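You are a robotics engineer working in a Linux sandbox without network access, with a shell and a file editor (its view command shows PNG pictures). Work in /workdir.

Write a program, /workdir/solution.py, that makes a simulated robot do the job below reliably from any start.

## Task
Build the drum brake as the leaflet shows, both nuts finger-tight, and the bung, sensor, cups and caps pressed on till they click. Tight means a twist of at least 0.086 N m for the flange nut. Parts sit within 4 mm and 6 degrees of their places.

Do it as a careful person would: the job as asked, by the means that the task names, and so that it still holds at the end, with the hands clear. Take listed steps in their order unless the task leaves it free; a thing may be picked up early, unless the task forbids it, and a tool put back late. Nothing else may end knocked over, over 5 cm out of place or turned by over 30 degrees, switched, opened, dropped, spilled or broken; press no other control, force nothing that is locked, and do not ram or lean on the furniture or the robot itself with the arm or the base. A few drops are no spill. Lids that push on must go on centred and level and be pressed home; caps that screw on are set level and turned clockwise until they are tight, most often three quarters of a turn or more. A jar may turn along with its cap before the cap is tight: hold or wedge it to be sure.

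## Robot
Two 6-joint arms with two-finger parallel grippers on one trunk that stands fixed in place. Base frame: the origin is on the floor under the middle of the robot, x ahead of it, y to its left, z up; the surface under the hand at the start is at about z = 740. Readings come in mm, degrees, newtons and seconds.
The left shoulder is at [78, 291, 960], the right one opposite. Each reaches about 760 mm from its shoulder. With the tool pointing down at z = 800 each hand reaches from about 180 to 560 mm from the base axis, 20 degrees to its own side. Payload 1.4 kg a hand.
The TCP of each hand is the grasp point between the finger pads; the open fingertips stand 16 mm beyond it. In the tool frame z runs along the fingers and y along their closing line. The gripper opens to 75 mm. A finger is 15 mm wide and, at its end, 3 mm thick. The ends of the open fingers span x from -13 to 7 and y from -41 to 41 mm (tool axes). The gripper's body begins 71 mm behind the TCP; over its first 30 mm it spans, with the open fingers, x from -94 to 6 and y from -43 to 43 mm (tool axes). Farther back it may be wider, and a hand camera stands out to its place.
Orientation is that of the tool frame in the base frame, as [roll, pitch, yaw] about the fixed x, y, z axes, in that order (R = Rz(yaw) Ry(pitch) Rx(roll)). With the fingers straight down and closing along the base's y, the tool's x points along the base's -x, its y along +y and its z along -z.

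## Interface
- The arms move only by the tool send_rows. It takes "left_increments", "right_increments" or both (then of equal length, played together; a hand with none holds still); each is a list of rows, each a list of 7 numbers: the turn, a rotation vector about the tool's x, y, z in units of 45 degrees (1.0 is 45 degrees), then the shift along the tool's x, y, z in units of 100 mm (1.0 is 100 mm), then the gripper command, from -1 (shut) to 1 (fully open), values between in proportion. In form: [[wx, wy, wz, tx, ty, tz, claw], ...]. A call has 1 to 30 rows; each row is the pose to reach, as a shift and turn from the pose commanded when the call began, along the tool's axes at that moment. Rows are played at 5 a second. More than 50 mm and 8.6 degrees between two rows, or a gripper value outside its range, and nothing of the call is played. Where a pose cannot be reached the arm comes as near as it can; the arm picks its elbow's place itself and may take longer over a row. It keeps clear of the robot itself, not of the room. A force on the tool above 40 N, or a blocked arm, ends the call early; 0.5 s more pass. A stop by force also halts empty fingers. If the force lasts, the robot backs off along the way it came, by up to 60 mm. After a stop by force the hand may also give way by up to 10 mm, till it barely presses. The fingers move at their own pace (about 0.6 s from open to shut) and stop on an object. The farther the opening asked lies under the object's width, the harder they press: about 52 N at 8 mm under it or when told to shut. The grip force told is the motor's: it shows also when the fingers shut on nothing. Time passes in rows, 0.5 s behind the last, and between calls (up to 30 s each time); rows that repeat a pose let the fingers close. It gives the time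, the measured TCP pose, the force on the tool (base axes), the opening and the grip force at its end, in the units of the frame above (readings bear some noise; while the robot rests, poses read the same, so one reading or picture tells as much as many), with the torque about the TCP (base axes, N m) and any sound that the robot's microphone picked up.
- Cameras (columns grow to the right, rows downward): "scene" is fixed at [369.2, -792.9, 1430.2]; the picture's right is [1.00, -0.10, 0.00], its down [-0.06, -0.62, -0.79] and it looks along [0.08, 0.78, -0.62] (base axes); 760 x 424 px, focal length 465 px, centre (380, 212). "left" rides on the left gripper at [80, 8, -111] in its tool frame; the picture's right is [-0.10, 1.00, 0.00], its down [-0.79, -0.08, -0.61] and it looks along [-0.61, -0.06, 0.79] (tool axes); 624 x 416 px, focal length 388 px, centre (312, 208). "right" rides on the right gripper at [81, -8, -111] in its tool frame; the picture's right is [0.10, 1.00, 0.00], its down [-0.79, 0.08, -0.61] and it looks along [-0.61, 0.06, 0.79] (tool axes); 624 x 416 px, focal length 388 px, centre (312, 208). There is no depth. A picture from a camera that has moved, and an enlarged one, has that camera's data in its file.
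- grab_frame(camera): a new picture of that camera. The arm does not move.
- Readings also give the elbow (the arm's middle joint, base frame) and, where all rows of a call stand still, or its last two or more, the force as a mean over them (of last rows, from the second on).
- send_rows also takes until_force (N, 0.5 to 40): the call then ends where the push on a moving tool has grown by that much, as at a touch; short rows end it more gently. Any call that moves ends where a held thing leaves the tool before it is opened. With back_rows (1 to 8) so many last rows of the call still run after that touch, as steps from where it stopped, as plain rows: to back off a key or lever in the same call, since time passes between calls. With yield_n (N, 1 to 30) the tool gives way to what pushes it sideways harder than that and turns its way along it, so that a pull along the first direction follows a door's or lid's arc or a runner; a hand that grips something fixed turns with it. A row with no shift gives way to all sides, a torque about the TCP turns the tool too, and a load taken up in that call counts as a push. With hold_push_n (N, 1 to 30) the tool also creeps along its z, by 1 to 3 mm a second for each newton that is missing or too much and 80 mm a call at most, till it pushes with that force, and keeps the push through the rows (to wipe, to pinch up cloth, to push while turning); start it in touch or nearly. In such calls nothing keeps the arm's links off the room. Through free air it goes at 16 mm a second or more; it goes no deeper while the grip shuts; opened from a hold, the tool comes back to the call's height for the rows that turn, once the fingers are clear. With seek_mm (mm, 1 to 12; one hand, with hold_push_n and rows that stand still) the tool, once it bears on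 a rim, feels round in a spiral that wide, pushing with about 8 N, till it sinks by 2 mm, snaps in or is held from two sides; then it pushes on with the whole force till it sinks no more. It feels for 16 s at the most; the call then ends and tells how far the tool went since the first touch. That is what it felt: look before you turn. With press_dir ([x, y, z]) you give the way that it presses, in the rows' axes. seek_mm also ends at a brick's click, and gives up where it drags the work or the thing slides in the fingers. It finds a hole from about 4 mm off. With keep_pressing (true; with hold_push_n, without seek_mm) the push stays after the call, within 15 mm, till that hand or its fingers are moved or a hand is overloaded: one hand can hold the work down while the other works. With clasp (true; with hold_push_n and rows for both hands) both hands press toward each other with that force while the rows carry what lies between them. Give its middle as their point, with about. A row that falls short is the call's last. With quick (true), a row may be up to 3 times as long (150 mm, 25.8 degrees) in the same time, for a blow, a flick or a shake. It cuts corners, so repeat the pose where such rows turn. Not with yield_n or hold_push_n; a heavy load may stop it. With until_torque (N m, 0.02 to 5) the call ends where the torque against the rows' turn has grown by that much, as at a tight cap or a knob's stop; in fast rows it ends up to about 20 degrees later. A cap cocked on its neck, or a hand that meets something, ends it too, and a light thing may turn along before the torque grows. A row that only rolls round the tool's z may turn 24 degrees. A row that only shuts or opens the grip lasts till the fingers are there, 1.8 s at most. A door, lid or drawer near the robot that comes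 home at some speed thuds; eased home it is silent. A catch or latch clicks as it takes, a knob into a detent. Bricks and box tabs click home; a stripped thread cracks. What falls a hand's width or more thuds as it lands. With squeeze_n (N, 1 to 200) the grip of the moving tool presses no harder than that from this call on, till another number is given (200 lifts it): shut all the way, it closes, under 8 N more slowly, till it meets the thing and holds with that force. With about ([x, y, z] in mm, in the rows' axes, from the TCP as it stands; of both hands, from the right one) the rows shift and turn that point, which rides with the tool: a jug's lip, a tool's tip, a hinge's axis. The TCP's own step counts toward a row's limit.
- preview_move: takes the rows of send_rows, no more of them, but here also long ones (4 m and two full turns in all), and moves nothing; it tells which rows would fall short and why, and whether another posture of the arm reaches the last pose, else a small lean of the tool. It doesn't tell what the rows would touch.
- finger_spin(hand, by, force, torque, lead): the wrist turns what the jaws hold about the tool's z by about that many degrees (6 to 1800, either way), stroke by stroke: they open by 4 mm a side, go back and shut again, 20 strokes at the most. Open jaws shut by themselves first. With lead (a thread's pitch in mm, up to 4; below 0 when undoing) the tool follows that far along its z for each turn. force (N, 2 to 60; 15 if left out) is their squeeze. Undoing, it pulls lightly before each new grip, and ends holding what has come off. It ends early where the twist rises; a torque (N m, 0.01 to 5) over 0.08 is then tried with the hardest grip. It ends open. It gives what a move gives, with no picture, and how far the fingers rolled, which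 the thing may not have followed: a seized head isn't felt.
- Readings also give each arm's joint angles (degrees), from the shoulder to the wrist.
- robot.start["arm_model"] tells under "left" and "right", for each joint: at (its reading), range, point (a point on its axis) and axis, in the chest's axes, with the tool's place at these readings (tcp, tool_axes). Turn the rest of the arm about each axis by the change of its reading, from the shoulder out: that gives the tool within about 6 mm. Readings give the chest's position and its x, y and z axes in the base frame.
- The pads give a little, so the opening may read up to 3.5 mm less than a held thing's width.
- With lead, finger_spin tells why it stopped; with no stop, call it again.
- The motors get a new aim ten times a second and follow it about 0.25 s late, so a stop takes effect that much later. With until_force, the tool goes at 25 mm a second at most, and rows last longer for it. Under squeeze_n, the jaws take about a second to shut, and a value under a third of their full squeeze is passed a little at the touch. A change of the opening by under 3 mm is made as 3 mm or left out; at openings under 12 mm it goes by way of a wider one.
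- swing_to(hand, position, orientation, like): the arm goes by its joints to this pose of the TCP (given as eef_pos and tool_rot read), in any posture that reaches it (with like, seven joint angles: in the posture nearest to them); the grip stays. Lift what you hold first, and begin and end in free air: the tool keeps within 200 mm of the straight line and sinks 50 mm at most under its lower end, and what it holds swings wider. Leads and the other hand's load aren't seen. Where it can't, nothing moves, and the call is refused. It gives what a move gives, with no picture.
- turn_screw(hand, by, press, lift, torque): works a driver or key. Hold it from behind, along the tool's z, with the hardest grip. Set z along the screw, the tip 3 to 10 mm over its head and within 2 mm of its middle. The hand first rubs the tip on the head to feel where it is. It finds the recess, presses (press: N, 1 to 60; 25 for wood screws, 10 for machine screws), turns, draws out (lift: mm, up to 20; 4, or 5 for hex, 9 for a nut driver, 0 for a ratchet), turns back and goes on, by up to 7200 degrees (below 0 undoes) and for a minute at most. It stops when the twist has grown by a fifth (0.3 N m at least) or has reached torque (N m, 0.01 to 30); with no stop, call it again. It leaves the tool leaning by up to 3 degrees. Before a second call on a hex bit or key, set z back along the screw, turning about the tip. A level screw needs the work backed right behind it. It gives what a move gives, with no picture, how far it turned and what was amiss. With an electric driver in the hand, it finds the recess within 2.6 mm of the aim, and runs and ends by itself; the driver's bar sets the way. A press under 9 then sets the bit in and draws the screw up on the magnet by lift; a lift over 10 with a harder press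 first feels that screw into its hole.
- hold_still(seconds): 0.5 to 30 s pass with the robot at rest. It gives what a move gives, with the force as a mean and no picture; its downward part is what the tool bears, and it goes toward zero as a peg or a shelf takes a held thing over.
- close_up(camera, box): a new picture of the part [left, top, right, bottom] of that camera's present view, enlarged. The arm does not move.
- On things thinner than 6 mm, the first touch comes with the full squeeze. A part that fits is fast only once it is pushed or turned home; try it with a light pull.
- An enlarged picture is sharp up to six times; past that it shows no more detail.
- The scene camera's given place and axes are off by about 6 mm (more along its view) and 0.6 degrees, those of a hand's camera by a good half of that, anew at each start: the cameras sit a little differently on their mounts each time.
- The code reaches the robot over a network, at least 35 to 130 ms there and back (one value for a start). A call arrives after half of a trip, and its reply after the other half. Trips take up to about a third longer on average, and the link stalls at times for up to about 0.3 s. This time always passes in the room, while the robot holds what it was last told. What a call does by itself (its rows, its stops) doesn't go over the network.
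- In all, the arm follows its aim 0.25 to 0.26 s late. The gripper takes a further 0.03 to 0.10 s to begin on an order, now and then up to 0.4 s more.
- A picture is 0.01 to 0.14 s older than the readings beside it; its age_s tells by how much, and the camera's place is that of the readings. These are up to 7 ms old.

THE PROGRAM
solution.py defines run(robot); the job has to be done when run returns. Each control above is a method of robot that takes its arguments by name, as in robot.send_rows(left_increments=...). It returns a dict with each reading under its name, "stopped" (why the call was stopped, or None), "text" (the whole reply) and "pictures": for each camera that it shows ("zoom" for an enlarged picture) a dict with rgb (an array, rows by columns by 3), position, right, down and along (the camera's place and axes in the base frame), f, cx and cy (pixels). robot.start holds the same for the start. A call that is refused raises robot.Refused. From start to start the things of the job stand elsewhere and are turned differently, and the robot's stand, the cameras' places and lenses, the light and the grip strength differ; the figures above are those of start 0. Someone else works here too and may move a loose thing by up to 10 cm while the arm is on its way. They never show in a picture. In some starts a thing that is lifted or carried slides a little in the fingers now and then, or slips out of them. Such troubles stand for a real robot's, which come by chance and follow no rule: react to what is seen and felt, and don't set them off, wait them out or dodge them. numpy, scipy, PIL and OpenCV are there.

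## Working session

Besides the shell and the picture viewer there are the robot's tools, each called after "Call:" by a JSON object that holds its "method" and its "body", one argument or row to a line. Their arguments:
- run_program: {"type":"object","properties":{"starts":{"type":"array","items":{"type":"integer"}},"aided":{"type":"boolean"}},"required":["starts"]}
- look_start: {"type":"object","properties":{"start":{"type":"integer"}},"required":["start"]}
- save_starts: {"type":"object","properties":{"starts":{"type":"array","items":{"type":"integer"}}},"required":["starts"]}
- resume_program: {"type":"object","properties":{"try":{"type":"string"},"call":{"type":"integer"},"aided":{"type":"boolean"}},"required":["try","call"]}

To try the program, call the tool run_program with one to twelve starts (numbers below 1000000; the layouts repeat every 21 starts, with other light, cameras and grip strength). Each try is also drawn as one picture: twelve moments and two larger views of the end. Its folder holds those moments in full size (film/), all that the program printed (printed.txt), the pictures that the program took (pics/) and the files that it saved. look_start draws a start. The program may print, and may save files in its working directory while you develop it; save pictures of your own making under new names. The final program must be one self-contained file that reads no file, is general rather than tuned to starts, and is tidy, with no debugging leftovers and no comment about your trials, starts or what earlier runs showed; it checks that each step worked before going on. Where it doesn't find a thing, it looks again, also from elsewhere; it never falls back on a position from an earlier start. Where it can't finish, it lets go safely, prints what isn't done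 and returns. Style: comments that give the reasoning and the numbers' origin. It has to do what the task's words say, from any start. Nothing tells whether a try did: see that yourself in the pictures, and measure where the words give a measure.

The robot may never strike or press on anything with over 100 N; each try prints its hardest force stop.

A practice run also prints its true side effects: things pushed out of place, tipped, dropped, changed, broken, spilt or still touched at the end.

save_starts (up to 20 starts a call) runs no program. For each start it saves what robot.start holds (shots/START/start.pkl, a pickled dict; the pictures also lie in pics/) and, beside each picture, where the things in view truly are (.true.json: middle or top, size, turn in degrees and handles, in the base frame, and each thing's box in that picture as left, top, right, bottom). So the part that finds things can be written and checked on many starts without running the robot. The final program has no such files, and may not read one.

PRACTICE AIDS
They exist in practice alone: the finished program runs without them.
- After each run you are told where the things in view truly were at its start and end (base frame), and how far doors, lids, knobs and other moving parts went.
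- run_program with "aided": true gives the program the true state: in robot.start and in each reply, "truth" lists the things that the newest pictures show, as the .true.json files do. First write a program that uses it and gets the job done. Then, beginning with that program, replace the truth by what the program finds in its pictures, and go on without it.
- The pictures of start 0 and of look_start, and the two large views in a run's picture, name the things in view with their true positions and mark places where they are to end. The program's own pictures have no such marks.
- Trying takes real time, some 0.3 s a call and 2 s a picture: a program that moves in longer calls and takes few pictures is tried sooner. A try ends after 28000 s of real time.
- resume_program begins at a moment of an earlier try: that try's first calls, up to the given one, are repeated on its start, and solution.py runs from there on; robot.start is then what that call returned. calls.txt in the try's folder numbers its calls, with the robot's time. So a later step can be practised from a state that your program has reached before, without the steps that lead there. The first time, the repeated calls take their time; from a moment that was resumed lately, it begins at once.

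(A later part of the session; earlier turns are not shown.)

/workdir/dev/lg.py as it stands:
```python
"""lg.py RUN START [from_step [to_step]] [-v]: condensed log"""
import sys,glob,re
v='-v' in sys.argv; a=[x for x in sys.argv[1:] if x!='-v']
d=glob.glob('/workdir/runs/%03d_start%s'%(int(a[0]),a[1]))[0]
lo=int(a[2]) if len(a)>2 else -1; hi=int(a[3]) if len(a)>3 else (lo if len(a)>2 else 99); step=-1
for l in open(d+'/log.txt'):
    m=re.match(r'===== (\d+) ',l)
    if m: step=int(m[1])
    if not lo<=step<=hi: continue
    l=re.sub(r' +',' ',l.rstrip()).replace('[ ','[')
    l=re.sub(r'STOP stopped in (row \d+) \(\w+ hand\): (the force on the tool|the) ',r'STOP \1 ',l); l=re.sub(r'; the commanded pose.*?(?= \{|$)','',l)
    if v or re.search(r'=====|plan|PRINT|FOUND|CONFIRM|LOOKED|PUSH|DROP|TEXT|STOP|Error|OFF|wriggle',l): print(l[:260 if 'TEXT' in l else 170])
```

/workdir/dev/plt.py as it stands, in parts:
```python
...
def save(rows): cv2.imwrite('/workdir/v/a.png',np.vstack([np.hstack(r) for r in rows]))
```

```bash
cd /workdir/dev; for s in 21 45 39; do echo "######## $s"; grep -n "=====\|DROP\|PRINT\|TRUTH\|FOUND\|CONFIRM\|LOOKED\|^plan" ../runs/049_start$s/log.txt | sed 's/  */ /g' | awk '/===== [0-9]+ /{buf=""} {buf=buf"\n"substr($0,1,135)} /===== False/{print buf}' | head -48; done
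```

```text
######## 21

153:===== 1 bung
154:plan bung [324.4 307.1 740.0] 0 0 left cost 1.2 lean 20 w18 in 0 out 0 (array([20.0, -0.6, -1.6]), array([19.9, 0.7, 2.2])) (38, 38
163:PRINT 125 bung: it has slipped out of the fingers
166:FOUND bung [522.4 -9.4 796.5] 146 127 score 0.72 rough
175:CONFIRM bung True [521.7 -16.2 792.6] 157 130
176:LOOKED for bung True calls 6 cpu 2
177:plan bung [516.0 -14.0 797.7] 157 130 NONE None 
199: TRUTH after release [451.0, 302.0, 757.0] -94.0 0
201:plan bung [516.0 -14.1 797.6] 157 130 NONE None 
203:PRINT 152 bung: there is no way to take it
206:FOUND bung [537.1 -21.8 778.0] -163 126 score 0.56 rough
215:CONFIRM bung True [537.6 -22.7 777.2] -166 135
216:LOOKED for bung True calls 6 cpu 3
217:plan bung [532.1 -23.9 782.8] -166 135 NONE None 
219:PRINT 158 bung: there is no way to take it
222:FOUND bung [522.2 -32.4 795.9] -150 130 score 0.54 rough
231:CONFIRM bung True [528.4 -33.4 791.4] -150 132
232:LOOKED for bung True calls 6 cpu 3
233:plan bung [523.5 -36.8 796.7] -150 132 NONE None 
235:PRINT 164 bung: there is no way to take it
238:FOUND bung [524.2 -32.0 796.4] -149 130 score 0.42 rough
247:CONFIRM bung True [527.6 -34.5 792.7] -154 131
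248:LOOKED for bung True calls 6 cpu 2
249:plan bung [522.8 -38.1 798.0] -154 131 NONE None 
251:PRINT 170 bung: there is no way to take it
254:FOUND bung [534.9 -24.7 779.4] -1 1 score 0.36 rough
263:CONFIRM bung False [536.0 -24.1 776.3] 1 12
299:FOUND bung [520.7 -11.5 796.0] 156 126 score 0.54 rough
308:CONFIRM bung True [522.0 -16.6 792.2] 156 130
309:LOOKED for bung True calls 45 cpu 20
310:plan bung [516.4 -14.4 797.3] 156 130 NONE None 
312:PRINT 215 bung: there is no way to take it
327:FOUND bung [816.8 559.1 751.5] -165 118 score 0.41 rough
328:CONFIRM bung False [816.8 559.1 751.5] -165 118
333:FOUND bung [522.9 0.8 794.0] -1 3 score 0.56 rough
342:CONFIRM bung True [529.1 -19.5 784.6] 5 8
343:LOOKED for bung True calls 22 cpu 17
344:plan bung [528.9 -20.7 776.7] 5 8 left cost 2.9 lean 24 w18 in 0 out 0 (array([27.1, -4.0, 9.7]), array([23.9, 0.9, 2.3])) (26, 38)
347:PRINT 239 bung: it isn't where it was seen
416:FOUND bung [526.6 -2.6 796.5] 150 128 score 0.39 rough
425:CONFIRM bung True [522.3 -15.7 794.4] 158 135
426:LOOKED for bung True calls 72 cpu 15
427:plan bung [517.1 -13.5 800.0] 158 135 NONE None 
429:PRINT 311 bung: there is no way to take it
448:FOUND bung [554.3 337.1 751.1] 150 149 score 0.41 rough
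457:CONFIRM bung False [554.3 337.1 751.1] 150 149
458: TRUTH anchor cover plate [550.0, 367.0, 754.0] -84.0 0
######## 45

213:===== 4 leading shoe
214:plan leading shoe [ 509.3 -138.0 740.0] -167 0 right cost 2.8 lean 24 w6 in 0 out 0 (array([23.9, -1.7, -3.7]), array([19.4, 14.4, 
233: TRUTH after release [607.0, 40.0, 785.0] 90.0 0
235:plan leading shoe [346.7 138.8 740.2] -90 0 left cost 1.1 lean 12 w6 in 0 out 0 (array([ 7.0, -9.6, -53.4]), array([10.5, 5.8, 28.6
243:PRINT 162 leading shoe: it has slipped out of the fingers
254:FOUND leading shoe [323.2 90.8 756.5] -138 0 score 0.40 
263:CONFIRM leading shoe False [323.2 90.8 756.5] -138 0
313:LOOKED for leading shoe False calls 63 cpu 407
314:===== False []
######## 39

342:===== 4 leading shoe
343:plan leading shoe [562.4 197.8 740.0] -2 0 left cost 1.0 lean 12 w6 in 0 out 0 (array([11.5, 3.5, 16.6]), array([10.5, 5.7, 28.5]))
352:DROP leading shoe 9 12
355:PRINT 243 leading shoe: it has slipped out of the fingers
380:FOUND leading shoe [597.9 214.5 756.5] -26 0 score 0.42 
389:CONFIRM leading shoe False [597.9 214.5 756.5] -26 0
394:FOUND leading shoe [563.3 217.7 756.5] -2 0 score 0.40 
403:CONFIRM leading shoe False [563.3 217.7 756.5] -2 0
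404: TRUTH leading brake shoe [541.0, 201.0, 777.0] -148.0 90
426:FOUND leading shoe [ 465.6 -124.0 756.5] 133 0 score 0.38 
435:CONFIRM leading shoe False [ 465.6 -124.0 756.5] 133 0
440:FOUND leading shoe [ 838.1 -524.4 753.3] 86 24 score 0.43 rough
441:CONFIRM leading shoe False [ 838.1 -524.4 753.3] 86 24
444:FOUND leading shoe [ 467.7 -150.9 775.8] 151 3 score 0.44 rough
453:CONFIRM leading shoe False [ 467.7 -150.9 775.8] 151 3
458:LOOKED for leading shoe False calls 75 cpu 481
459:===== False []
```

```bash
cd /workdir/dev; grep -n "def search" -A110 src/50_scene.py | cut -c1-150
```

```text
205:    def search(self, arm, picture, kinds, fallen):
206-        """Sightings of these kinds in a picture."""
207-        camera, sightings = arm.camera, []
208-        hidden = cv2.dilate(picture.covered(arm.hand()), np.ones((5, 5), np.uint8))
209-        points, plate = self.on_table(arm, picture), picture.covered(PLATE.shape.at(inv(camera) @ self.plate.pose)) > 0
210-        table = (points[..., 0] > NEAR_EDGE) & ~plate
211-        # The leaflet stands behind the plate and shows all parts, but none in strong colours at its true size.
212-        behind = (points[..., 0] > self.plate.pose[0, 3] + LEAFLET) & (np.abs(points[..., 1] - self.plate.pose[1, 3]) < 330)
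213-        for wish in [wish for kind in kinds for wish in wishes(kind, fallen)]:
214-            kind, ground = wish.kind, wish.ground
215-            wanted = plate if ground in ("dark", "web") else table & ~behind if kind.paint in ("metal", "grey", "brown") else table
216-            cov = spread(2, 2, 2, 8, 8, 8) if wish.rough else spread(1, 1, 1.5, 0.7, 0.7, 1.5)
217-            most = len(kind.seats) + (len(kind.spots) == 1) + (kind.paint == "metal")
218-            for place in [place for spot in kind.spots for place in propose(
219-                    picture, camera, kind, wish.rest, ground, wanted & (hidden == 0), hidden, most, spot)]:
220-                others = self.around(arm, apply(place, kind.middle), kind.size, *[one for one in self.things if one.kind.seats])
221-                fit = fit_shape(picture, kind.shape, inv(camera) @ place, cov, others, ground)
222-                if fit:
223-                    found = camera @ fit.pose
224-                    flat = levelled(found, kind.rest(TABLE) if wish.rough else wish.rest)
225-                    rough = wish.rough and norm(apply(found - flat, kind.shape.corners)).max() > 4
226-                    sunk = max(TABLE - 3 - apply(found, kind.shape.corners)[:, 2].min(), 0) * wish.rough
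227-                    score = judge(picture, wish, fit.pose, others, hidden) - 0.04 * sunk
228-                    sightings.append(Sighting(kind, found if rough else flat, score, self.views, rough))
229-        self.views += 1
230-        return sightings
231-
232-
233-def judge(picture, wish, pose, others, hidden):
234-    """The score of a sighting. A scrap of an outline tells little, and bare metal has next to nothing but its outline."""
235-    edges = Edges(picture, wish.kind.shape, pose, others, 200, wish.ground)
236-    pixels = picture.project(apply(pose, wish.kind.shape.cloud[::3]))
237-    share = (picture.holds(pixels) & (sample(hidden, pixels[None])[0] == 0)).mean()
238-    if len(edges) < 12 or wish.kind.paint == "metal" and share * edges.alignment() < 0.4:
239-        return 0.0
240-    return edges.agreement(picture, pose[None], 1.0, 200)[0] * min(share / 0.6, 1) - 0.05 * wish.rough
241-
242-
243-def levelled(pose, rest):
244-    """The pose that is nearest to this one among those that rest like the other."""
245-    return shift(*pose[:2, 3]) @ turn(z=heading(pose @ inv(rest))) @ shift(*-rest[:2, 3]) @ rest
```

```bash
cd /workdir/dev; grep -n "def wishes" -B14 -A26 src/*.py | cut -d- -f2- | cut -c1-160; grep -n "class Kind" -A62 src/20_parts.py | cut -c1-160; grep -n "def shoe" -A42 src/20_parts.py | cut -c1-160; grep -n "^LEADING\|^TRAILING" -A4 src/20_parts.py | cut -c1-160
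```

```text
72-
73-@dataclass
74-class Sighting:
75-    kind: Kind
76-    place: np.ndarray
77-    score: float
78-    view: int             # tells the pictures apart
79-    rough: bool = False
80-
81-    @property
82-    def middle(self):
83-        return apply(self.place, self.kind.middle)
84-
85-
src/50_scene.py:86:def wishes(kind, fallen):
87-    """The ways in which a kind of part is laid out, or may come to rest after a fall: anywhere, also on its own pin."""
88-    levels = dict(table=TABLE, tray=RAILS, dark=FLOOR, web=FLOOR + 18)
89-    laid = [Wish(kind, kind.rest(levels[ground], y=tip), ground) for ground in ["tray" if kind.in_tray else "table"]
90-            for tip in ((0, 90) if kind is SENSOR else (0,))]
91-    if not fallen:
92-        return laid
93-    tips = [(0, angle) for angle in (0, *kind.rolls)]
94-    if kind.size > 20:
95-        tips += [(12, 0), (-12, 0), (0, 12), (0, -12)]
96-    return (laid + [Wish(kind, kind.rest(height, *tip), ground, True) for ground, height in levels.items() for tip in tips
97-                    if kind.in_tray or ground != "tray"]
98-            + [Wish(kind, shift(z=FLOOR + kind.seats[0][2] + lift), "web", True) for lift in (0, kind.travel / 2, kind.travel)])
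99-
100-
101-class Scene:
102-    """Finds the things and keeps track of them."""
103-
104-    def __init__(self, robot):
105-        self.belief, self.things, self.plate, self.views = Belief(), [], None, 0
106-        self.arms = [Arm(robot, side, self.belief) for side in AXES]
107-        self.arm = self.arms[1]   # the one at work
108-        self.failures = []        # poses of the tool that didn't work out
109-
110-    def add(self, kind, pose, *sigmas):
111-        self.things.append(Thing(self.belief, kind))
112-        self.things[-1].restart(pose, *sigmas)
108:class Kind:
109-    """One sort of part. Its own frame has its origin on the underside, and the plate's axes when it is seated."""
110-    name: str
111-    shape: Shape
112-    paint: str              # the colour to look for
113-    symmetry: int = 1       # equal poses in one turn; 0 if it is round
114-    seats: list = field(default_factory=list)
115-    travel: float = 0.0     # how far above the seat it first meets its pin or hole
116-    grips: list = field(default_factory=list)
117-    tows: list = field(default_factory=list)   # grips that do only for sliding it over the table
118-    rights: list = field(default_factory=list)   # grips for when it has tipped over, if they are other ones
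119-    clicks: bool = False
120-    screws: bool = False
121-    spots: tuple = (None,)  # where that colour may show, if not in the middle
122-    in_tray: bool = False
123-    pegs: tuple = ()        # the pins of other parts that it goes onto: their kind, and x and y in the plate's frame
124-    drop: float = 0.0       # how far above the seat it is let go
125-    leans: tuple = (0,)     # the turns about its y axis at which it may be put on its seat
126-    rolls: tuple = ()       # the turns about its y axis at which it may come to rest after a fall
127-    error: float = 0.06     # how far its true outline may lie from the shape's
128-    highest: float = 3.2    # how high it may seem on its seat; one that is caught on a pin or rim is mostly 6 mm high
129-
130-    @cached_property
131-    def middle(self):
132-        return (self.shape.corners.min(0) + self.shape.corners.max(0)) / 2
133-
134-    @cached_property
135-    def size(self):
136-        return norm(self.shape.corners - self.middle).max()
137-
138-    @property
139-    def fastens(self):
140-        return self.clicks or self.screws
141-
142-    def rest(self, height, x=0, y=0):
143-        """Its pose on a level when it is tipped about its axes by these angles."""
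144-        return shift(z=height - apply(turn(x, y), self.shape.corners)[:, 2].min()) @ turn(x, y)
145-
146-    def turns(self, step=15):
147-        """The turns that leave it looking the same."""
148-        return [turn(z=angle) for angle in np.arange(0, 360, 360 / self.symmetry if self.symmetry else step)]
149-
150-
151-def in_place(name, shape, paint, origin, **more):
152-    """A kind whose shape is given in the plate's frame."""
153-    return Kind(name, shape.at(shift(-origin[0], -origin[1])), paint, 1, [origin], **more)
154-
155-
156-def rim_grips(side):
157-    return [Grip((96.75 * np.cos(np.radians(angle)), side * (96.75 * np.sin(np.radians(angle)) - 70), 27),
158-                 side * (angle - 90), 6.5, 7, cost=abs(angle - 90) / 15) for angle in range(70, 111, 10)]
159-
160-
161-def pin_grips(x, y):
162-    return [Grip((x, y, 10), yaw, 6, 5) for yaw in range(0, 180, 15)]
163-
164-
165-def coil_grips(length):
166-    return [Grip((0, 0, 6), 90, 11.8, 5), Grip((0, 0, 6), 90, 11.8, 4, (-12, 0, 12), 0.3), Grip((0, 0, 7), 0, length, 4, cost=2.3)]
167-
168-
169-def eye_grips(span):
170-    return [Grip((0, span / 2, 1.1), yaw, 13, 1.3) for yaw in range(0, 360, 15)]
53:def shoe_shape(third_pin):
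54-    """A shoe as it sits on the plate's left side."""
55-    inner = [(-68, 25.2), (-62, 34), (-45, 36), (-28, 46), (0, 52), (26, 48), (42, 42), (60, 39.1)]
56-    return (slab(np.r_[arc(93.5, 25.2, 164.2, 25), inner], 15, 18, "web", [(0, 79, 3.15)])
57-            + band(93.5, 95.5, 32.2, 147.8, 0, 33, "web") + band(95.5, 100, 35, 145, 1, 32, "brown")
58-            + pin(48, 60, 3, 18, 30.5) + pin(-57, 44, 3, 18, 29.5) + pin(*third_pin, 3, 18, 26.5))
59-
60-
61-def nut_shape():
62-    hexagon = [level(arc(r / np.cos(np.pi / 6), 0, 300, 6), z) for r, z in ((6.4, 1.6), (6.4, 11.4), (6, 11.8), (3.4, 11.8))]
63-    return (lathe([(4.3, 0), (8.25, 0), (8.25, 1.6), (6.4, 3)], "metal", creases=(0, 1, 2)) + loft(hexagon, "metal", (1, 2))
64-            + lathe([(4.8, 11.8), (4.3, 11.8), (4.3, 0)], "metal", creases=(1,)) + shade(4.3))
65-
66-
67-def pawl_shape():
68-    outline = np.r_[arc(7.45, -78, 102, 7, 48, 60), [(29.9, 64.6)], arc(6.1, 60, 215, 6, 16, 66), [(11.6, 58), (7.7, 51.2)],
69-                    arc(4.4, 180, 360, 7, 12.1, 27.2), [(16.4, 48.5), (19.4, 53.7), (24.6, 50.4), (28.3, 49.6)]]
70-    return slab(outline, 0, 3, "orange", [(48, 60, 3.5), (16, 66, 3.5)]) + pin(28, 57, 3, 3, 15)
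71-
72-
73-def lever_shape():
74-    outline = np.r_[arc(7.4, -94, 86, 7, 48, -60), [(30, -50), (-28.6, -47)], arc(7.3, 50, 230, 7, -41, -44),
75-                    [(-36.5, -59.8), (-32.4, -61.6), (29.3, -64.8)]]
76-    return (slab(outline, 0, 3, "brass", [(48, -60, 3.5), (-32, -54, 3.5)]) + pin(28, -57, 3, 3, 15)
77-            + slab(oblong(10, 2.4, 0, -41.3, -41), 3, 13.5, "brass"))
78-
79-
80-def strut_shape():
81-    fork = slab([(7, 44.2), (7, 64), (3.9, 64), (3.9, 52.4), (-3.9, 52.4), (-3.9, 64), (-7, 64), (-7, 44.2)], 0, 8, "metal")
82-    rod = (lathe([(4, -44.2), (4, 44.2)], "metal", creases=())
83-           + lathe([(4, 24), (9.5, 24), (9.5, 28), (4, 28)], "brass", creases=(1, 2)))
84-    return rod.at(shift(z=4) @ ALONG_Y) + fork + fork.at(turn(z=180))
85-
86-
87-def spring_shape(span, coil, paint):
88-    """A return spring: a close-wound coil between two eyes of round wire."""
89-    wire = np.insert(arc(1.1, 330, 0, 12, 5.4, 1.1), 1, 0, 1)
90-    end = (loft([apply(shift(y=span / 2) @ turn(z=angle), wire) for angle in range(0, 361, 20)], paint, ())
91-           + lathe([(1.1, coil / 2), (1.1, span / 2 - 5.4)], paint, count=12, creases=()).at(shift(z=1.1) @ ALONG_Y))
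92-    body = lathe([(0, -coil / 2), (5.55, -coil / 2), (5.55, coil / 2), (0, coil / 2)], paint, creases=(1, 2))
93-    return body.at(shift(z=6) @ ALONG_Y) + end + end.mirrored()
94-
95-
195:LEADING = in_place("leading shoe", shoe_shape((16, 66)), "brown", (0, 70, 0), travel=26, grips=rim_grips(1),
196-                   spots=level(arc(98, 55, 125, 3, y=-70), 26))
197:TRAILING = in_place("trailing shoe", shoe_shape((-32, 54)).mirrored(), "brown", (0, -70, 0), travel=26,
198-                    grips=rim_grips(-1), spots=level(arc(98, -55, -125, 3, y=70), 26))
199-COVER = Kind("cover plate", slab(oblong(22, 68, 6), 0, 3, "brass", [(0, 15, 4.5), (0, -15, 4.5)]), "brass", 2,
200-             [(-78, 0, 18)], 19, [Grip((0, 0, 1.5), 90, 22, 4), Grip((0, 0, 1.5), 0, 68, 4, cost=1),
201-                                  Grip((0, 0, 1.5), 90, 22, 1.5, cost=4)], in_tray=True, drop=3.5)
```

```bash
cd /workdir/runs; python3 - <<'E'
import json,glob,numpy as np
from PIL import Image,ImageDraw
def near(run,s,n,k):
    fs=sorted(glob.glob(f'/workdir/runs/{run}_start{s}/pics/*.png'),key=lambda f:int(f.split('/')[-1].split('_')[0]))
    return [f for f in fs if int(f.split('/')[-1].split('_')[0])>=n and 'zoom' not in f][:k]
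fs=near('049',45,170,3)+near('049',39,256,3)
W,H=416,277;cols=3
o=Image.new('RGB',(W*cols,H*2))
for i,f in enumerate(fs):
    im=Image.open(f).convert('RGB').resize((W,H)); ImageDraw.Draw(im).text((4,4),f[-28:],fill=(255,0,0)); o.paste(im,(W*(i%cols),H*(i//cols)))
o.save('/tmp/a.png')
E
cd /workdir/dev; python3 lg.py 49 45 4 4 -v | sed -n 18,45p | cut -c1-170; for s in 21; do grep -n "=====\|DROP\|PRINT\|TRUTH\|FOUND\|CONFIRM\|LOOKED\|^plan" ../runs/049_start$s/log.txt | sed 's/  */ /g' | awk '/===== [0-9]+ /{buf=""} {buf=buf"\n"substr($0,1,135)} /===== False/{print buf}' | grep -A14 "===== [45] "; done
```

```text
150 glide r by [-0.1 -0.4 -15.2] miss [0.0 1.1 12.8] 0.2 f[-2.2 -4.3 -0.3] w6.7 STOP row 3 changed by as much as was asked {'until_force': 6}
151 send r [372.9 133.2 781.3] r35 tw0.04 f[-0.6 0.4 0.0] w26.7
152 glide r by [0.0 0.0 45.0] miss [0.0 1.8 -2.9] 0.7 f[-0.1 0.4 -0.8] w26.7
 TRUTH after release [607.0, 40.0, 785.0] 90.0 0
 see leading sh q0.56 moved [-1.0 1.4 2.2 -0.4 0.6 0.1]
plan leading shoe [346.7 138.8 740.2] -90 0 left cost 1.1 lean 12 w6 in 0 out 0 (array([7.0, -9.6, -53.4]), array([10.5, 5.8, 28.6])) (26.5, 14.5)
155 travel r by [-82.9 -509.5 108.5] miss [2.3 1.5 -9.2] 1.3 f[0.1 -0.5 -0.6] w26.7
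156 travel l by [80.2 -213.9 -97.0] miss [0.3 2.1 2.7] 0.6 f[-0.4 0.0 1.3] w26.1
 see leading sh q0.59 moved [1.9 1.8 -0.3 0.0 0.2 0.2]
158 glide l by [2.2 -5.0 -36.4] miss [-0.3 0.4 -1.0] 0.2 f[0.6 0.1 0.3] w26.1
 see leading sh q0.57 moved [-0.6 -0.8 0.1 -0.1 -0.1 -0.2]
160 glide l by [-0.2 -1.1 -17.6] miss [1.3 -0.4 -0.1] 0.1 f[0.0 0.3 0.9] w26.1 {'until_force': 9.0}
161 send l [372.9 157.7 779.4] r-48 tw-0.06 f[-0.9 0.3 2.9] w6.1
PRINT 162 leading shoe: it has slipped out of the fingers
163 travel l by [-29.8 -20.2 90.0] miss [0.4 0.0 -0.1] 0.6 f[-2.6 1.2 -0.2] w75.1
 see backing pl q0.76 moved [-1.0 0.7 -1.1 0.1 0.1 -0.1]
165 travel l by [-57.6 32.5 -0.3] miss [-1.6 1.9 -0.0] 0.6 f[2.6 -0.8 0.1] w75.1
 see backing pl q0.00
167 travel l by [102.8 -59.0 1.5] miss [0.9 -1.6 2.0] 0.5 f[-2.7 1.8 0.1] w75.1
 see backing pl q0.73
169 travel l by [-40.3 -4.7 -3.8] miss [1.2 0.2 -0.4] 0.5 f[1.7 -1.5 0.9] w75.1
 see backing pl q0.74 moved [0.3 1.1 -0.3 0.1 0.0 0.0]
171 travel l by [25.8 -43.9 2.2] miss [0.9 -0.6 1.6] 0.4 f[-2.6 1.9 -0.3] w75.1
 see backing pl q0.76
FOUND leading shoe [323.2 90.8 756.5] -138 0 score 0.40
173 travel l by [-54.5 66.6 -28.4] miss [-0.6 -0.5 -0.5] 0.4 f[2.1 -1.2 -0.3] w75.1
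 see backing pl q0.62 moved [-1.3 -0.6 -0.8 0.0 0.1 -0.1]
 see leading sh q0.39
685:===== 5 trailing shoe
686:plan trailing shoe [345.8 121.5 740.4] 91 0 right cost 2.0 lean 20 w6 in 0 out 0 (array([17.6, 9.9, 27.8]), array([ 15.5, -12.6, -3
720: TRUTH after release [607.0, 40.0, 785.0] 90.0 0
732:CONFIRM trailing shoe True [530.6 -25.7 786.8] -0 4
733: TRUTH trailing brake shoe [533.0, -22.0, 787.0] -90.0 4
734:plan trailing shoe [533.3 -32.1 769.9] -0 4 right cost 2.2 lean 20 w6 in 0 out 0 (array([ 17.7, -9.3, -37.5]), array([ 15.5, -12.6,
769: TRUTH after release [607.0, 40.0, 785.0] 90.0 0
781:CONFIRM trailing shoe True [530.5 -25.5 786.8] -0 4
782: TRUTH trailing brake shoe [533.0, -22.0, 787.0] -90.0 4
783:plan trailing shoe [533.2 -31.9 769.8] -0 4 right cost 2.1 lean 20 w6 in 0 out 0 (array([ 17.6, -9.4, -37.7]), array([ 15.5, -12.6,
818: TRUTH after release [607.0, 40.0, 785.0] 90.0 0
830:CONFIRM trailing shoe True [530.5 -25.7 786.7] -0 3
831: TRUTH trailing brake shoe [533.0, -22.0, 787.0] -91.0 4
832:plan trailing shoe [533.2 -32.1 769.8] -0 3 right cost 2.1 lean 20 w6 in 0 out 0 (array([ 17.5, -9.5, -37.8]), array([ 15.5, -12.6,
865: TRUTH after release [607.0, 40.0, 785.0] 90.0 0
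```

View /tmp/a.png

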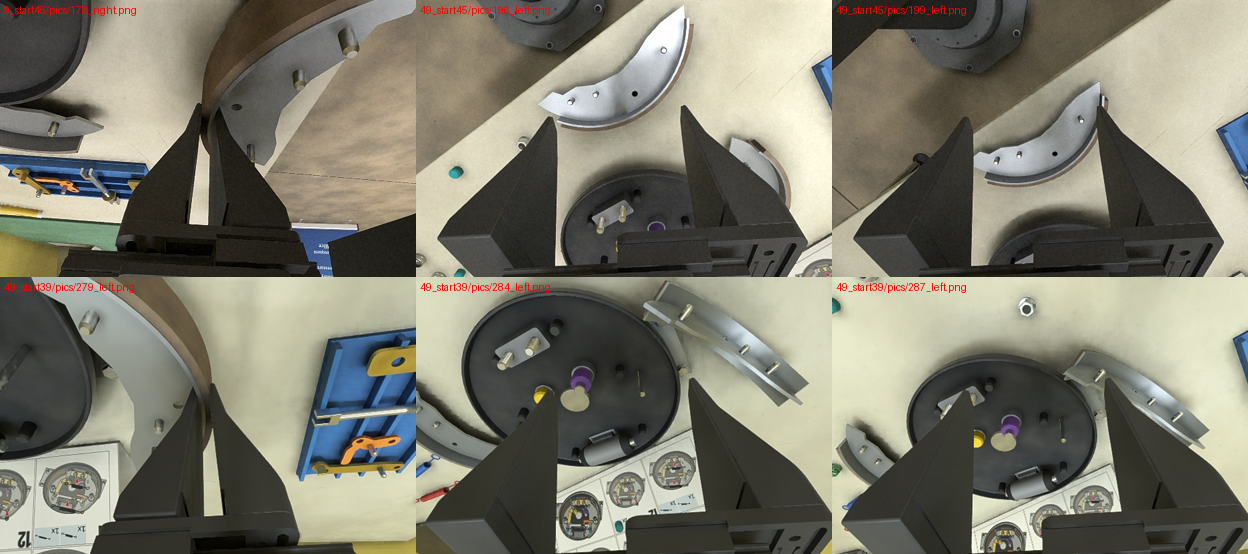

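```bash
cd /workdir/dev; cat rec.py | cut -c1-200; sed -n 1,72p src/50_scene.py | cut -c1-160; grep -n "^def propose" -A62 src/*.py | cut -d- -f3- | cut -c1-160 | head -0; ls -t *.py | head -20; ls ../runs/049_start45 | grep -v "^o_" | tr '\n' ' '
```

```text
import pickle as _pk, time as _time
class Rec:
    """dev only: records every reply"""
    def __init__(s,robot):
        s.robot=robot; s.start=robot.start; s.Refused=robot.Refused; s.n=0; s.t=0; s.f=open('rec.pkl','wb'); s.put('start',{},robot.start)
    def put(s,name,kw,r):
        r=dict(r)
        if r.get('pictures'): r['pictures']={k:dict(p,rgb=cv2.imencode('.png',p['rgb'])[1].tobytes()) for k,p in r['pictures'].items()}
        _pk.dump((name,kw,r),s.f); s.f.flush()
    def __getattr__(s,name):
        def call(**kw):
            r=getattr(s.robot,name)(**kw); s.n+=1; s.last=r; s.t=r.get("time_s",s.t); s.put(name,kw,r); return r
        return call


# ---------------------------------------------------------------- the things on the table

NEAR_EDGE = 270.0   # the table begins a little beyond this x
LEAFLET = 145.0     # the leaflet's foot is at least this far behind the plate's middle
FOUND = 0.4         # a poorer fit tells nothing; most true ones have a quality of 0.6 to 0.8
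SEEN = 0.5          # the least quality that proves a thing to be there
# What may have happened, each as the quality under which it is tried, and the sigmas of a thing's shift and turn.
SLID = ((0.75, (2, 2, 2, 4, 4, 4)), (0.58, (5, 5, 5, 12, 12, 12)))   # in the fingers, or as it was let go
NUDGED = ((0.7, (8, 8, 0.3, 0.2, 0.2, 10)),)                         # over the table
WRIST_PLAY = spread(0.1, 0.2, 0.3, 1.3, 0.7, 0.3)   # by joint: a hand that hangs in balance tips through 2 degrees of play


class Thing:
    """One thing. Its pose is in the base frame, or in the tool's frame while a hand holds it."""

    def __init__(self, belief, kind):
        self.belief, self.kind, self.pose = belief, kind, np.eye(4)
        self.holder = self.seat = None
        self.fast = False   # it has clicked, or is tight
        self.rows = belief.join(self, np.eye(6))

    def spread(self, *sigmas):
        """The covariance of its error, for sigmas along and about the axes that its pose is given in."""
        rot = block_diag(self.pose[:3, :3], self.pose[:3, :3])
        return rot.T @ spread(*sigmas) @ rot

    def leeway(self, *sigmas):
        """The same for a move. In the fingers, it turns about their tips, and hardly shifts along their closing line."""
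        at_tips = carry(inv(self.pose) @ shift(z=12))
        return at_tips @ spread(*np.multiply(sigmas, (1, 0.15, 1, 1, 1, 1))) @ at_tips.T if self.holder else self.spread(*sigmas)

    def restart(self, pose, *sigmas):
        """Forgets what was known."""
        self.pose = pose
        self.belief.tie(self.rows, np.zeros((6, len(self.belief.cov))), self.spread(*sigmas))

    def correct(self, change):
        self.pose = self.pose @ from_twist(change)

    @property
    def place(self):
        return self.holder.tool @ self.pose if self.holder else self.pose

    @property
    def middle(self):
        return apply(self.place, self.kind.middle)

    @property
    def corners(self):
        return apply(self.place, self.kind.shape.corners)

    def slope(self):
        """How its place changes with the filter's errors."""
        own = self.belief.widen(self.rows, np.eye(6))
        return own + carry(inv(self.pose)) @ self.holder.slope() if self.holder else own

    def doubt(self, *sigmas):
        """Allows for its having moved."""
        self.belief.cov[self.rows, self.rows] += self.spread(*sigmas)


@dataclass
class Wish:
    """A way in which a part may lie."""
    kind: Kind
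    rest: np.ndarray
    ground: str
    rough: bool = False   # it may lean on something, or lie a little higher


endviews.py
solution_050.py
sol.py
opt.py
dtail.py
dcfg.py
drop.py
h3.py
h5.py
rs.py
h7.py
h6.py
h4.py
ck.py
dv.py
h2.py
mv5.py
mv4.py
cp1.py
mv3.py
calls.txt ck_049.pkl ck_071.pkl ck_092.pkl ck_114.pkl ck_136.pkl film film.png log.txt pics printed.txt rec.pkl solution.py 
```

```bash
cd /workdir/dev; sed -n 112,204p src/50_scene.py | cut -c1-160; grep -n "^def fit_shape" -A48 src/30_vision.py | cut -c1-160
```

```text
        self.things[-1].restart(pose, *sigmas)
        return self.things[-1]

    def around(self, arm, middle, size, *but):
        """All that may hide, or lie behind, something at this place, in the camera's frame."""
        back, shape = inv(arm.camera), arm.hand()
        aim = apply(back, middle)
        for thing in self.things:
            other = apply(back, thing.middle)
            reach = size / norm(aim) + thing.kind.size / norm(other)
            if thing not in but and norm(unit(other) - unit(aim)) < 1.2 * reach:
                shape += thing.kind.shape.plain().at(back @ thing.place)
        return shape

    def measure(self, arm, picture, thing, maybe=()):
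        """Fits a thing to a picture and, if it is there, learns from that. Tells the fit's quality.

        Maybe it has moved: that is believed only if it makes for a better fit. Where the fixed plate seems to have
        moved, the arm's wrist has."""
        pose, size = inv(arm.camera) @ thing.place, norm(thing.kind.shape.corners - thing.kind.middle).mean()
        slope = thing.slope() - carry(inv(thing.place) @ arm.tool) @ arm.slope()
        # The model and the picture's blur put an outline off by a little, which tells most on the distance.
        ray = pose[:3, 3] @ pose[:3, :3]
        blurred = thing.kind.error + 0.2 * norm(ray) / picture.focal
        noise = spread(*[thing.kind.error + 0.02] * 3, *[0.1 + np.degrees(blurred / size)] * 3)
        noise[:3, :3] += np.outer(ray, ray) * (blurred / size) ** 2
        before = slope @ self.belief.cov @ slope.T + noise
        others = self.around(arm, thing.middle, 1.3 * size, thing)
        fit = fit_shape(picture, thing.kind.shape, pose, before, others)
        rows, doubts = thing.rows, [(under, thing.leeway(*sigmas)) for under, sigmas in maybe]
        if thing is self.plate:
            rows, doubts = slice(arm.rows.start + 6, arm.rows.start + 12), [(0.6, WRIST_PLAY)]
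        for under, doubt in doubts:
            if fit and fit.quality < under:
                wider = before + slope[:, rows] @ doubt @ slope[:, rows].T
                moved = fit_shape(picture, thing.kind.shape, pose, wider, others)
                if moved and moved.quality > SEEN and moved.beats(fit):
                    self.belief.cov[rows, rows] += doubt
                    fit, before = moved, wider
        if fit and fit.quality > FOUND:
            self.belief.learn(slope, to_twist(inv(pose) @ fit.pose), before, np.linalg.inv(np.linalg.inv(before) + fit.information))
        return fit.quality if fit else 0.0

    def look(self, arm, things, points=None, maybe=()):
        """Measures things in one picture, which is enlarged round the points, if there are any. Tells how well the last
        thing fits, which is the one that may have moved."""
        picture = arm.picture() if points is None else arm.picture_of(points)
        for thing in things[:-1]:
            self.measure(arm, picture, thing)
        return self.measure(arm, picture, things[-1], maybe)

    def viewpoint(self, arm, point, distance, tilt=-15, sideways=0, roll=0, beyond=0.3):
        """A pose from which the camera sees a point just beyond the fingertips, as steeply as the arm can."""
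        ahead = apply(arm.mount, distance * unit(np.array([0, -beyond, 1])))
        x, y, _ = point - AXES[arm.side]
        for tilt in range(tilt, 56, 5):
            goal = (shift(*point) @ turn(z=np.degrees(np.arctan2(y, x))) @ turn(y=-tilt) @ turn(x=sideways)
                    @ turn(z=roll) @ turn(y=180) @ shift(*-ahead))
            if arm.strain(goal) < 3:
                return goal
        return None

    def park(self, arm):
        """Draws an arm back to its own side, clear of the other one and of the table."""
        x, y, _ = AXES[arm.side]
        arm.travel(shift(x + 230, 1.25 * y, TABLE + 190) @ turn(z=0.06 * y) @ turn(y=180))

    def use(self, arm):
        """Only one arm works at a time."""
        if arm is not self.arm:
            self.park(self.arm)
        self.arm = arm

    def on_plate(self, point):
        return norm((point - self.plate.pose[:3, 3])[:2]) < 113 and point[2] > FLOOR

    def find_plate(self, arm, picture):
        """Looks for the round plate, then for its turn. It stands level at a known height."""
        hidden = picture.covered(arm.hand())
        wanted = (hidden == 0) & (self.on_table(arm, picture)[..., 0] > NEAR_EDGE)
        for place in propose(picture, arm.camera, DISH, shift(z=FLOOR), "table", wanted, hidden, 1):
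            fits = [fit_shape(picture, PLATE.shape, inv(arm.camera) @ shift(*place[:3, 3]) @ turn(z=yaw),
                              spread(4, 4, 8, 2.5, 2.5, 8), arm.hand()) for yaw in range(0, 360, 20)]
            fit = max(filter(None, fits), key=lambda fit: fit.quality, default=None)
            if fit and fit.quality > 0.45:
                place = arm.camera @ fit.pose
                self.plate = self.add(PLATE, shift(*place[:2, 3], FLOOR) @ turn(z=heading(place)), 20, 20, 0.3, 0.05, 0.05, 4)

    def on_table(self, arm, picture):
        """Where each pixel's ray meets the table; nowhere, if it is too flat."""
        rays = unit(picture.rays(np.dstack(np.meshgrid(*map(np.arange, picture.size))))) @ arm.camera[:3, :3].T
        return np.where(rays[..., 2:] < -0.45, arm.camera[:3, 3] + rays * (TABLE - arm.camera[2, 3]) / rays[..., 2:], -np.inf)

203:def fit_shape(picture, shape, pose, cov, others=None, ground="table"):
204-    """Fits a shape's edges to a picture, starting from a pose with a covariance. None if it is out of sight."""
205-    prior, stiffness = pose, np.linalg.inv(cov)
206-    edges = Edges(picture, shape, pose, others, ground=ground)
207-    if len(edges) < 12:
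208-        return None
209-    slope = edges.slope(pose)
210-    doubt = np.sqrt((slope @ cov * slope).sum(1).mean())
211-    # Where neighbouring edges could be mistaken for each other, first try many poses, in ever finer rounds.
212-    best, root, scale = np.zeros((1, 6)), np.linalg.cholesky(cov), 1.4
213-    while doubt * scale > 2:
214-        tries = best[np.arange(len(DRAWS)) % len(best)] + scale * DRAWS
215-        blur = float(np.clip(np.round(doubt * scale / 6), 1, 4))
216-        score = edges.agreement(picture, prior @ from_twists(tries @ root.T), blur, 70) - 0.004 * (tries ** 2).sum(1)
217-        best, scale = tries[np.argsort(-score)[:6]], scale / 3
218-        pose = prior @ from_twist(root @ best[0])
219-    for reach in (5, 3):
220-        if reach == 3 or pose is not prior:
221-            edges = Edges(picture, shape, pose, others, ground=ground)
222-        if len(edges) < 12:
223-            return None
224-        edges.search(1.5 * reach, 1.0)
225-        for sigma in np.geomspace(reach / 2, 0.9, 5):
226-            (miss, weight), slope = edges.match(pose, sigma), edges.slope(pose)
227-            # Points that lie closer than 16 pixels share their errors.
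228-            weight = weight * min(edges.gap / 16, 1) / sigma ** 2
229-            information = slope.T @ (slope * weight[:, None])
230-            pose = pose @ from_twist(np.linalg.solve(
231-                information + stiffness, slope.T @ (weight * miss) - stiffness @ to_twist(inv(prior) @ pose)))
232-    return Fit(pose, information, edges.match(pose, 1.0)[1].mean(), edges)
233-
234-
235-@lru_cache(maxsize=None)
236-def outline_from(kind, way, ground):
237-    """A kind's edges as they show from a direction in its own frame."""
238-    along = -unit(np.array(way, float))
239-    right = unit(np.cross(along, (0.6, 0.8, 0.01)))
240-    pose = shift(z=400)
241-    pose[:3, :3] = right, np.cross(along, right), along
242-    blank = Picture(dict(rgb=np.zeros((416, 624, 0)), f=600.0, cx=312, cy=208), None)
243-    return Edges(blank, kind.shape, pose, None, 200, ground)
244-
245-
246-def propose(picture, camera, kind, rest, ground, wanted, hidden, most, spot=None):
247-    """The likeliest few poses of a part that rests like so on some level, with a spot of it over the wanted pixels."""
248-    spot = apply(rest, (0, 0, kind.shape.corners[:, 2].mean()) if spot is None else spot)
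249-    size = norm((apply(rest, kind.shape.corners) - spot)[:, :2]).max()
250-    pixel = (camera[2, 3] - spot[2]) / picture.focal
251-    # The steps shift its edges by no more than the blur's width.
```

```bash
cd /workdir/dev; sed -n 246,300p src/30_vision.py | cut -c1-160; cat h7.py | cut -c1-200; cat rs.py | cut -c1-200; cat dtail.py dcfg.py drop.py | cut -c1-200
```

```text
def propose(picture, camera, kind, rest, ground, wanted, hidden, most, spot=None):
    """The likeliest few poses of a part that rests like so on some level, with a spot of it over the wanted pixels."""
    spot = apply(rest, (0, 0, kind.shape.corners[:, 2].mean()) if spot is None else spot)
    size = norm((apply(rest, kind.shape.corners) - spot)[:, :2]).max()
    pixel = (camera[2, 3] - spot[2]) / picture.focal
    # The steps shift its edges by no more than the blur's width.
    blur = 3 if kind is DISH else 2 if size > 20 else 1
    stride = blur + 1
    period = 360 if lean(rest) % 180 > 1 else 360 / kind.symmetry if kind.symmetry else 1
    yaws = np.linspace(0, period, int(np.ceil(np.radians(period) * size / pixel / (2 * stride))), endpoint=False)
    # Only the places where its colour shows best are tried.
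    colour = picture.likeness(kind.paint) * (1 - picture.likeness("table")) * (hidden == 0)
    colour = cv2.blur(colour, (int(14 / pixel) | 1,) * 2) * wanted
    if kind.paint == "metal" and ground == "table":   # next to no colour at all, so the open table around it has to tell
        around = cv2.blur(np.maximum(picture.likeness("table"), hidden * 0.6), (int(50 / pixel) | 1,) * 2)
        colour *= around > 0.35
    colour = colour[::stride, ::stride]
    pixels = np.argwhere(colour > 0.03)[np.argsort(-colour[colour > 0.03])][:120000 // len(yaws), ::-1] * stride
    rays = picture.rays(pixels) @ camera[:3, :3].T
    places = camera[:3, 3] + rays * (spot[2] - camera[2, 3]) / rays[:, 2:]
    if not len(places):
        return []
    turned = np.array([turn(z=yaw) @ shift(*-spot[:2]) @ rest for yaw in yaws])
    place, yaw = np.divmod(np.arange(len(places) * len(yaws)), len(yaws))
    # A few points weed out most poses; the rest get more.
    for count, share in ((10, 0.05), (60, 1.0)):
        poses = turned[yaw]
        poses[:, :2, 3] += places[place, :2]
        ways = np.round(2.5 * unit(((camera[:3, 3] - poses[:, :3, 3])[:, None] @ poses[:, :3, :3])[:, 0])).astype(int)
        keys, score = ways @ (100, 10, 1), np.zeros(len(poses))
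        for key in np.unique(keys):
            group = np.flatnonzero(keys == key)
            edges = outline_from(kind, tuple(ways[group[0]]), ground)
            for some in np.array_split(group, len(group) * count // 50000 + 1):
                score[some] = edges.agreement(picture, inv(camera) @ poses[some], blur, count, hidden)
        best = np.argsort(-score)[:int(len(score) * share) + 300]
        place, yaw, poses, score = place[best], yaw[best], poses[best], score[best]
    found = []
    while len(score) and len(found) < most and score[0] > 0.15:
        found.append(poses[0].copy())
        apart = norm(places[place, :2] - places[place[0], :2]) > min(size, 15)
        place, yaw, poses, score = place[apart], yaw[apart], poses[apart], score[apart]
    return found
import glob,re
for d in sorted(glob.glob('/workdir/runs/0[34]*')):
    n=int(d.split('/')[-1][:3])
    if n<33 or n>46: continue
    try: t=open(d+'/log.txt').read()
    except: continue
    m=re.search(r'===== 3 wheel.*?(?=\n===== (True|False)|\Z)',t,re.S)
    if not m: continue
    L=[re.sub(r' +',' ',l).replace('[ ','[') for l in m[0].split('\n')]
    out=[]
    for i,l in enumerate(L):
        if l.startswith('plan'): out.append('|P '+re.sub(r'.*?(left|right) cost ([\d.]+) lean (\d+).*',r'\1 \2 l\3',l)[:24]+(' R' if 'RELAY' in l else ''))
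        if re.match(r'\d+ send',l) and re.search(r' w2[0-9]\.\d',l) and 'glide' in ''.join(L[i-1:i]):
            out.append('miss'+re.search(r'miss (\[.*?\])',L[i-1])[1]+' '+re.search(r' (w2[0-9]\.\d)',l)[1])
            nx=[x for x in L[i+1:i+4] if 'see wheel' in x]
            if nx: out.append(nx[0].replace(' see wheel cyli','').strip())
        if 'PRINT' in l: out.append('!!'+l[6:].replace('wheel cylinder: ','')[:30]+' <'+L[i-1][:32]+'>')
    print(d.split('/')[-1].replace('_start',':'),' '.join(out)[:330])
"""rs.py RUN START N: replays from the last checkpoint before call N up to it; pickles the job to /tmp/job_RUN_START_N.pkl"""
import sys,os,glob,pickle,types,tempfile,re,numpy as np
from rp import records,dec
run,start=int(sys.argv[1]),int(sys.argv[2]); NS=sorted(map(int,sys.argv[3:])); R=records(run,start); d=glob.glob('/workdir/runs/%03d_start%d'%(run,start))[0]
src=open(d+'/solution.py').read(); old=re.search(r"RESUME='(.*)'",src)[1]; base=int(old.split('_')[-1][:-4]) if old else 0
cks=[(int(f.split('_')[-1][:-4]),f) for f in glob.glob(d+'/ck_*.pkl')]; c,f=max(x for x in cks if x[0]<NS[0])
if c==base and old: f=old
os.chdir(tempfile.mkdtemp())
class Done(BaseException): pass
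class Rb:
    start=dec(R[0][2]); i=c-base
    class Refused(Exception): pass
    def __getattr__(s,name):
        def call(**k):
            if s.i+base in NS:
                for a in m._G['job'].scene.arms: a.lens.layers={}
                with open('/tmp/job_%d_%d_%d.pkl'%(run,start,s.i+base),'wb') as o: m._P(o).dump((m._G['job'],R[s.i]))
                if s.i+base==NS[-1]: raise Done
            rows=[v for x,v in k.items() if 'incre' in x]
            if rows and not k.get('quick') and np.linalg.norm(rows[0][0][3:6])>.5: raise s.Refused('far')
            s.i+=1
            assert R[s.i][0]==name,(s.i,name,R[s.i][0]); return dec(R[s.i][2])
        return call
m=types.ModuleType('solution'); sys.modules['solution']=m
exec(compile(src,'s','exec'),m.__dict__); m.RESUME=f
try: m.run(Rb())
except Done: print('ok')
SEED=2; ONLY=[]; SHARE=0.85
def TIMES(step,rng): return step!=3 and rng.random()<0.3
# ---- dev tail: lets parts fall on their way to the seat
_put=Job.put; _drops={}
def put(self,thing,plan,seat):
    if 'rng' not in _G: _G['rng']=np.random.default_rng(int(_G['robot'].start['pictures']['scene']['rgb'].sum())+SEED)
    rng,step=_G['rng'],_G['step']
    if step not in _drops: _drops[step]=int(TIMES(step,rng))
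    if _drops[step]>0:
        _drops[step]-=1; arm=plan.arm
        way=arm.way_over(shift(z=thing.kind.travel+16)@self.seat_of(thing.kind,seat)@plan.last@inv(thing.pose),FLOOR+55)
        k=int(rng.integers(2,max(3,int(SHARE*len(way))))); L('DROP',thing.kind.name,k,len(way))
        _held=arm.load; arm.load=None
        way=between(arm.command,way[0])+way[1:]
        rows=[to_twist(inv(arm.command)@p) for p in way[:k+1]]; w=float(np.clip((arm.width+7)/37.5-1,-1,1))
        arm.act(way[k],**{arm.side+'_increments':[[*map(float,np.r_[s[3:]/45,s[:3]/100,-1 if i<k-2 else w])] for i,s in enumerate(rows)]})
        arm.open_to(arm.width+7); arm.load=_held; arm.open_to(0)
        L('NOT DROPPED')
    return _put(self,thing,plan,seat)
Job.put=put
if ONLY:
    _open=Job.open_steps
    Job.open_steps=lambda s:[x for x in _open(s) if _ALL.index(x) in ONLY]
def _truth(s,r,b,t,m):
    for x in _G['robot'].last.get('truth') or []:
        if norm(np.array(x['centre'])-t.middle)<40: L('   TRUTH',x['name'],x['centre'],x['yaw'],x['tilt'])
_wrap(Finder,'confirm',_truth)
_pw=plan_way_out
def plan_way_out(scene,thing):
    p,t=_pw(scene,thing); L('WAY OUT',t.kind.name,p and ('%s cost %.1f to'%(p.arm.side,p.cost),p.goal[:3,3],'lean %.0f sink %.1f'%(lean(p.goal),p.grasp.grip.sink))); return p,t
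def _cl(s,r,b,one): L('CLOSER',one.kind.name,one.middle,'%.0f %.2f ->'%(lean(one.place),one.score),r.middle,'%.0f'%lean(r.place),r.rough)
_wrap(Finder,'unrolled',_cl)
def _rel(s,r,b,t,p,f):
    for x in _G['robot'].last.get('truth') or []:
        if 'cylinder' in x['name']: L('   TRUTH after release',x['centre'],x['yaw'],x['tilt'])
_wrap(Job,'release',_rel)
# a failed step is skipped, to try the later ones
_fit2=Job.fit; _skip=set(); _open2=Job.open_steps
def _fit(s,kind,seat):
    if not _fit2(s,kind,seat):
        print('FAILED',kind.name); _skip.add((kind,seat)); s.finder.clues.pop(kind,None)
        if kind in (LEADING,TRAILING,BLOCK,PAWL,LEVER) or len(_skip)>2: return False
    return True
Job.fit=_fit; Job.open_steps=lambda s:[x for x in _open2(s) if x not in _skip]
SEED=2; ONLY=[]; SHARE=0.85
def TIMES(step,rng): return step!=3 and rng.random()<0.3
# ---- dev tail: lets parts fall on their way to the seat
_put=Job.put; _drops={}
def put(self,thing,plan,seat):
    if 'rng' not in _G: _G['rng']=np.random.default_rng(int(_G['robot'].start['pictures']['scene']['rgb'].sum())+SEED)
    rng,step=_G['rng'],_G['step']
    if step not in _drops: _drops[step]=int(TIMES(step,rng))
    if _drops[step]>0:
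        _drops[step]-=1; arm=plan.arm
        way=arm.way_over(shift(z=thing.kind.travel+16)@self.seat_of(thing.kind,seat)@plan.last@inv(thing.pose),FLOOR+55)
        k=int(rng.integers(2,max(3,int(SHARE*len(way))))); L('DROP',thing.kind.name,k,len(way))
        _held=arm.load; arm.load=None
        way=between(arm.command,way[0])+way[1:]
        rows=[to_twist(inv(arm.command)@p) for p in way[:k+1]]; w=float(np.clip((arm.width+7)/37.5-1,-1,1))
        arm.act(way[k],**{arm.side+'_increments':[[*map(float,np.r_[s[3:]/45,s[:3]/100,-1 if i<k-2 else w])] for i,s in enumerate(rows)]})
        arm.open_to(arm.width+7); arm.load=_held; arm.open_to(0)
        L('NOT DROPPED')
    return _put(self,thing,plan,seat)
Job.put=put
if ONLY:
    _open=Job.open_steps
    Job.open_steps=lambda s:[x for x in _open(s) if _ALL.index(x) in ONLY]
def _truth(s,r,b,t,m):
    for x in _G['robot'].last.get('truth') or []:
        if norm(np.array(x['centre'])-t.middle)<40: L('   TRUTH',x['name'],x['centre'],x['yaw'],x['tilt'])
_wrap(Finder,'confirm',_truth)
_pw=plan_way_out
def plan_way_out(scene,thing):
    p,t=_pw(scene,thing); L('WAY OUT',t.kind.name,p and ('%s cost %.1f to'%(p.arm.side,p.cost),p.goal[:3,3],'lean %.0f sink %.1f'%(lean(p.goal),p.grasp.grip.sink))); return p,t
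def _cl(s,r,b,one): L('CLOSER',one.kind.name,one.middle,'%.0f %.2f ->'%(lean(one.place),one.score),r.middle,'%.0f'%lean(r.place),r.rough)
_wrap(Finder,'unrolled',_cl)
def _rel(s,r,b,t,p,f):
    for x in _G['robot'].last.get('truth') or []:
        if 'cylinder' in x['name']: L('   TRUTH after release',x['centre'],x['yaw'],x['tilt'])
_wrap(Job,'release',_rel)
# a failed step is skipped, to try the later ones
_fit2=Job.fit; _skip=set(); _open2=Job.open_steps
def _fit(s,kind,seat):
    if not _fit2(s,kind,seat):
        print('FAILED',kind.name); _skip.add((kind,seat)); s.finder.clues.pop(kind,None)
        if kind in (LEADING,TRAILING,BLOCK,PAWL,LEVER) or len(_skip)>2: return False
    return True
Job.fit=_fit; Job.open_steps=lambda s:[x for x in _open2(s) if x not in _skip]
```

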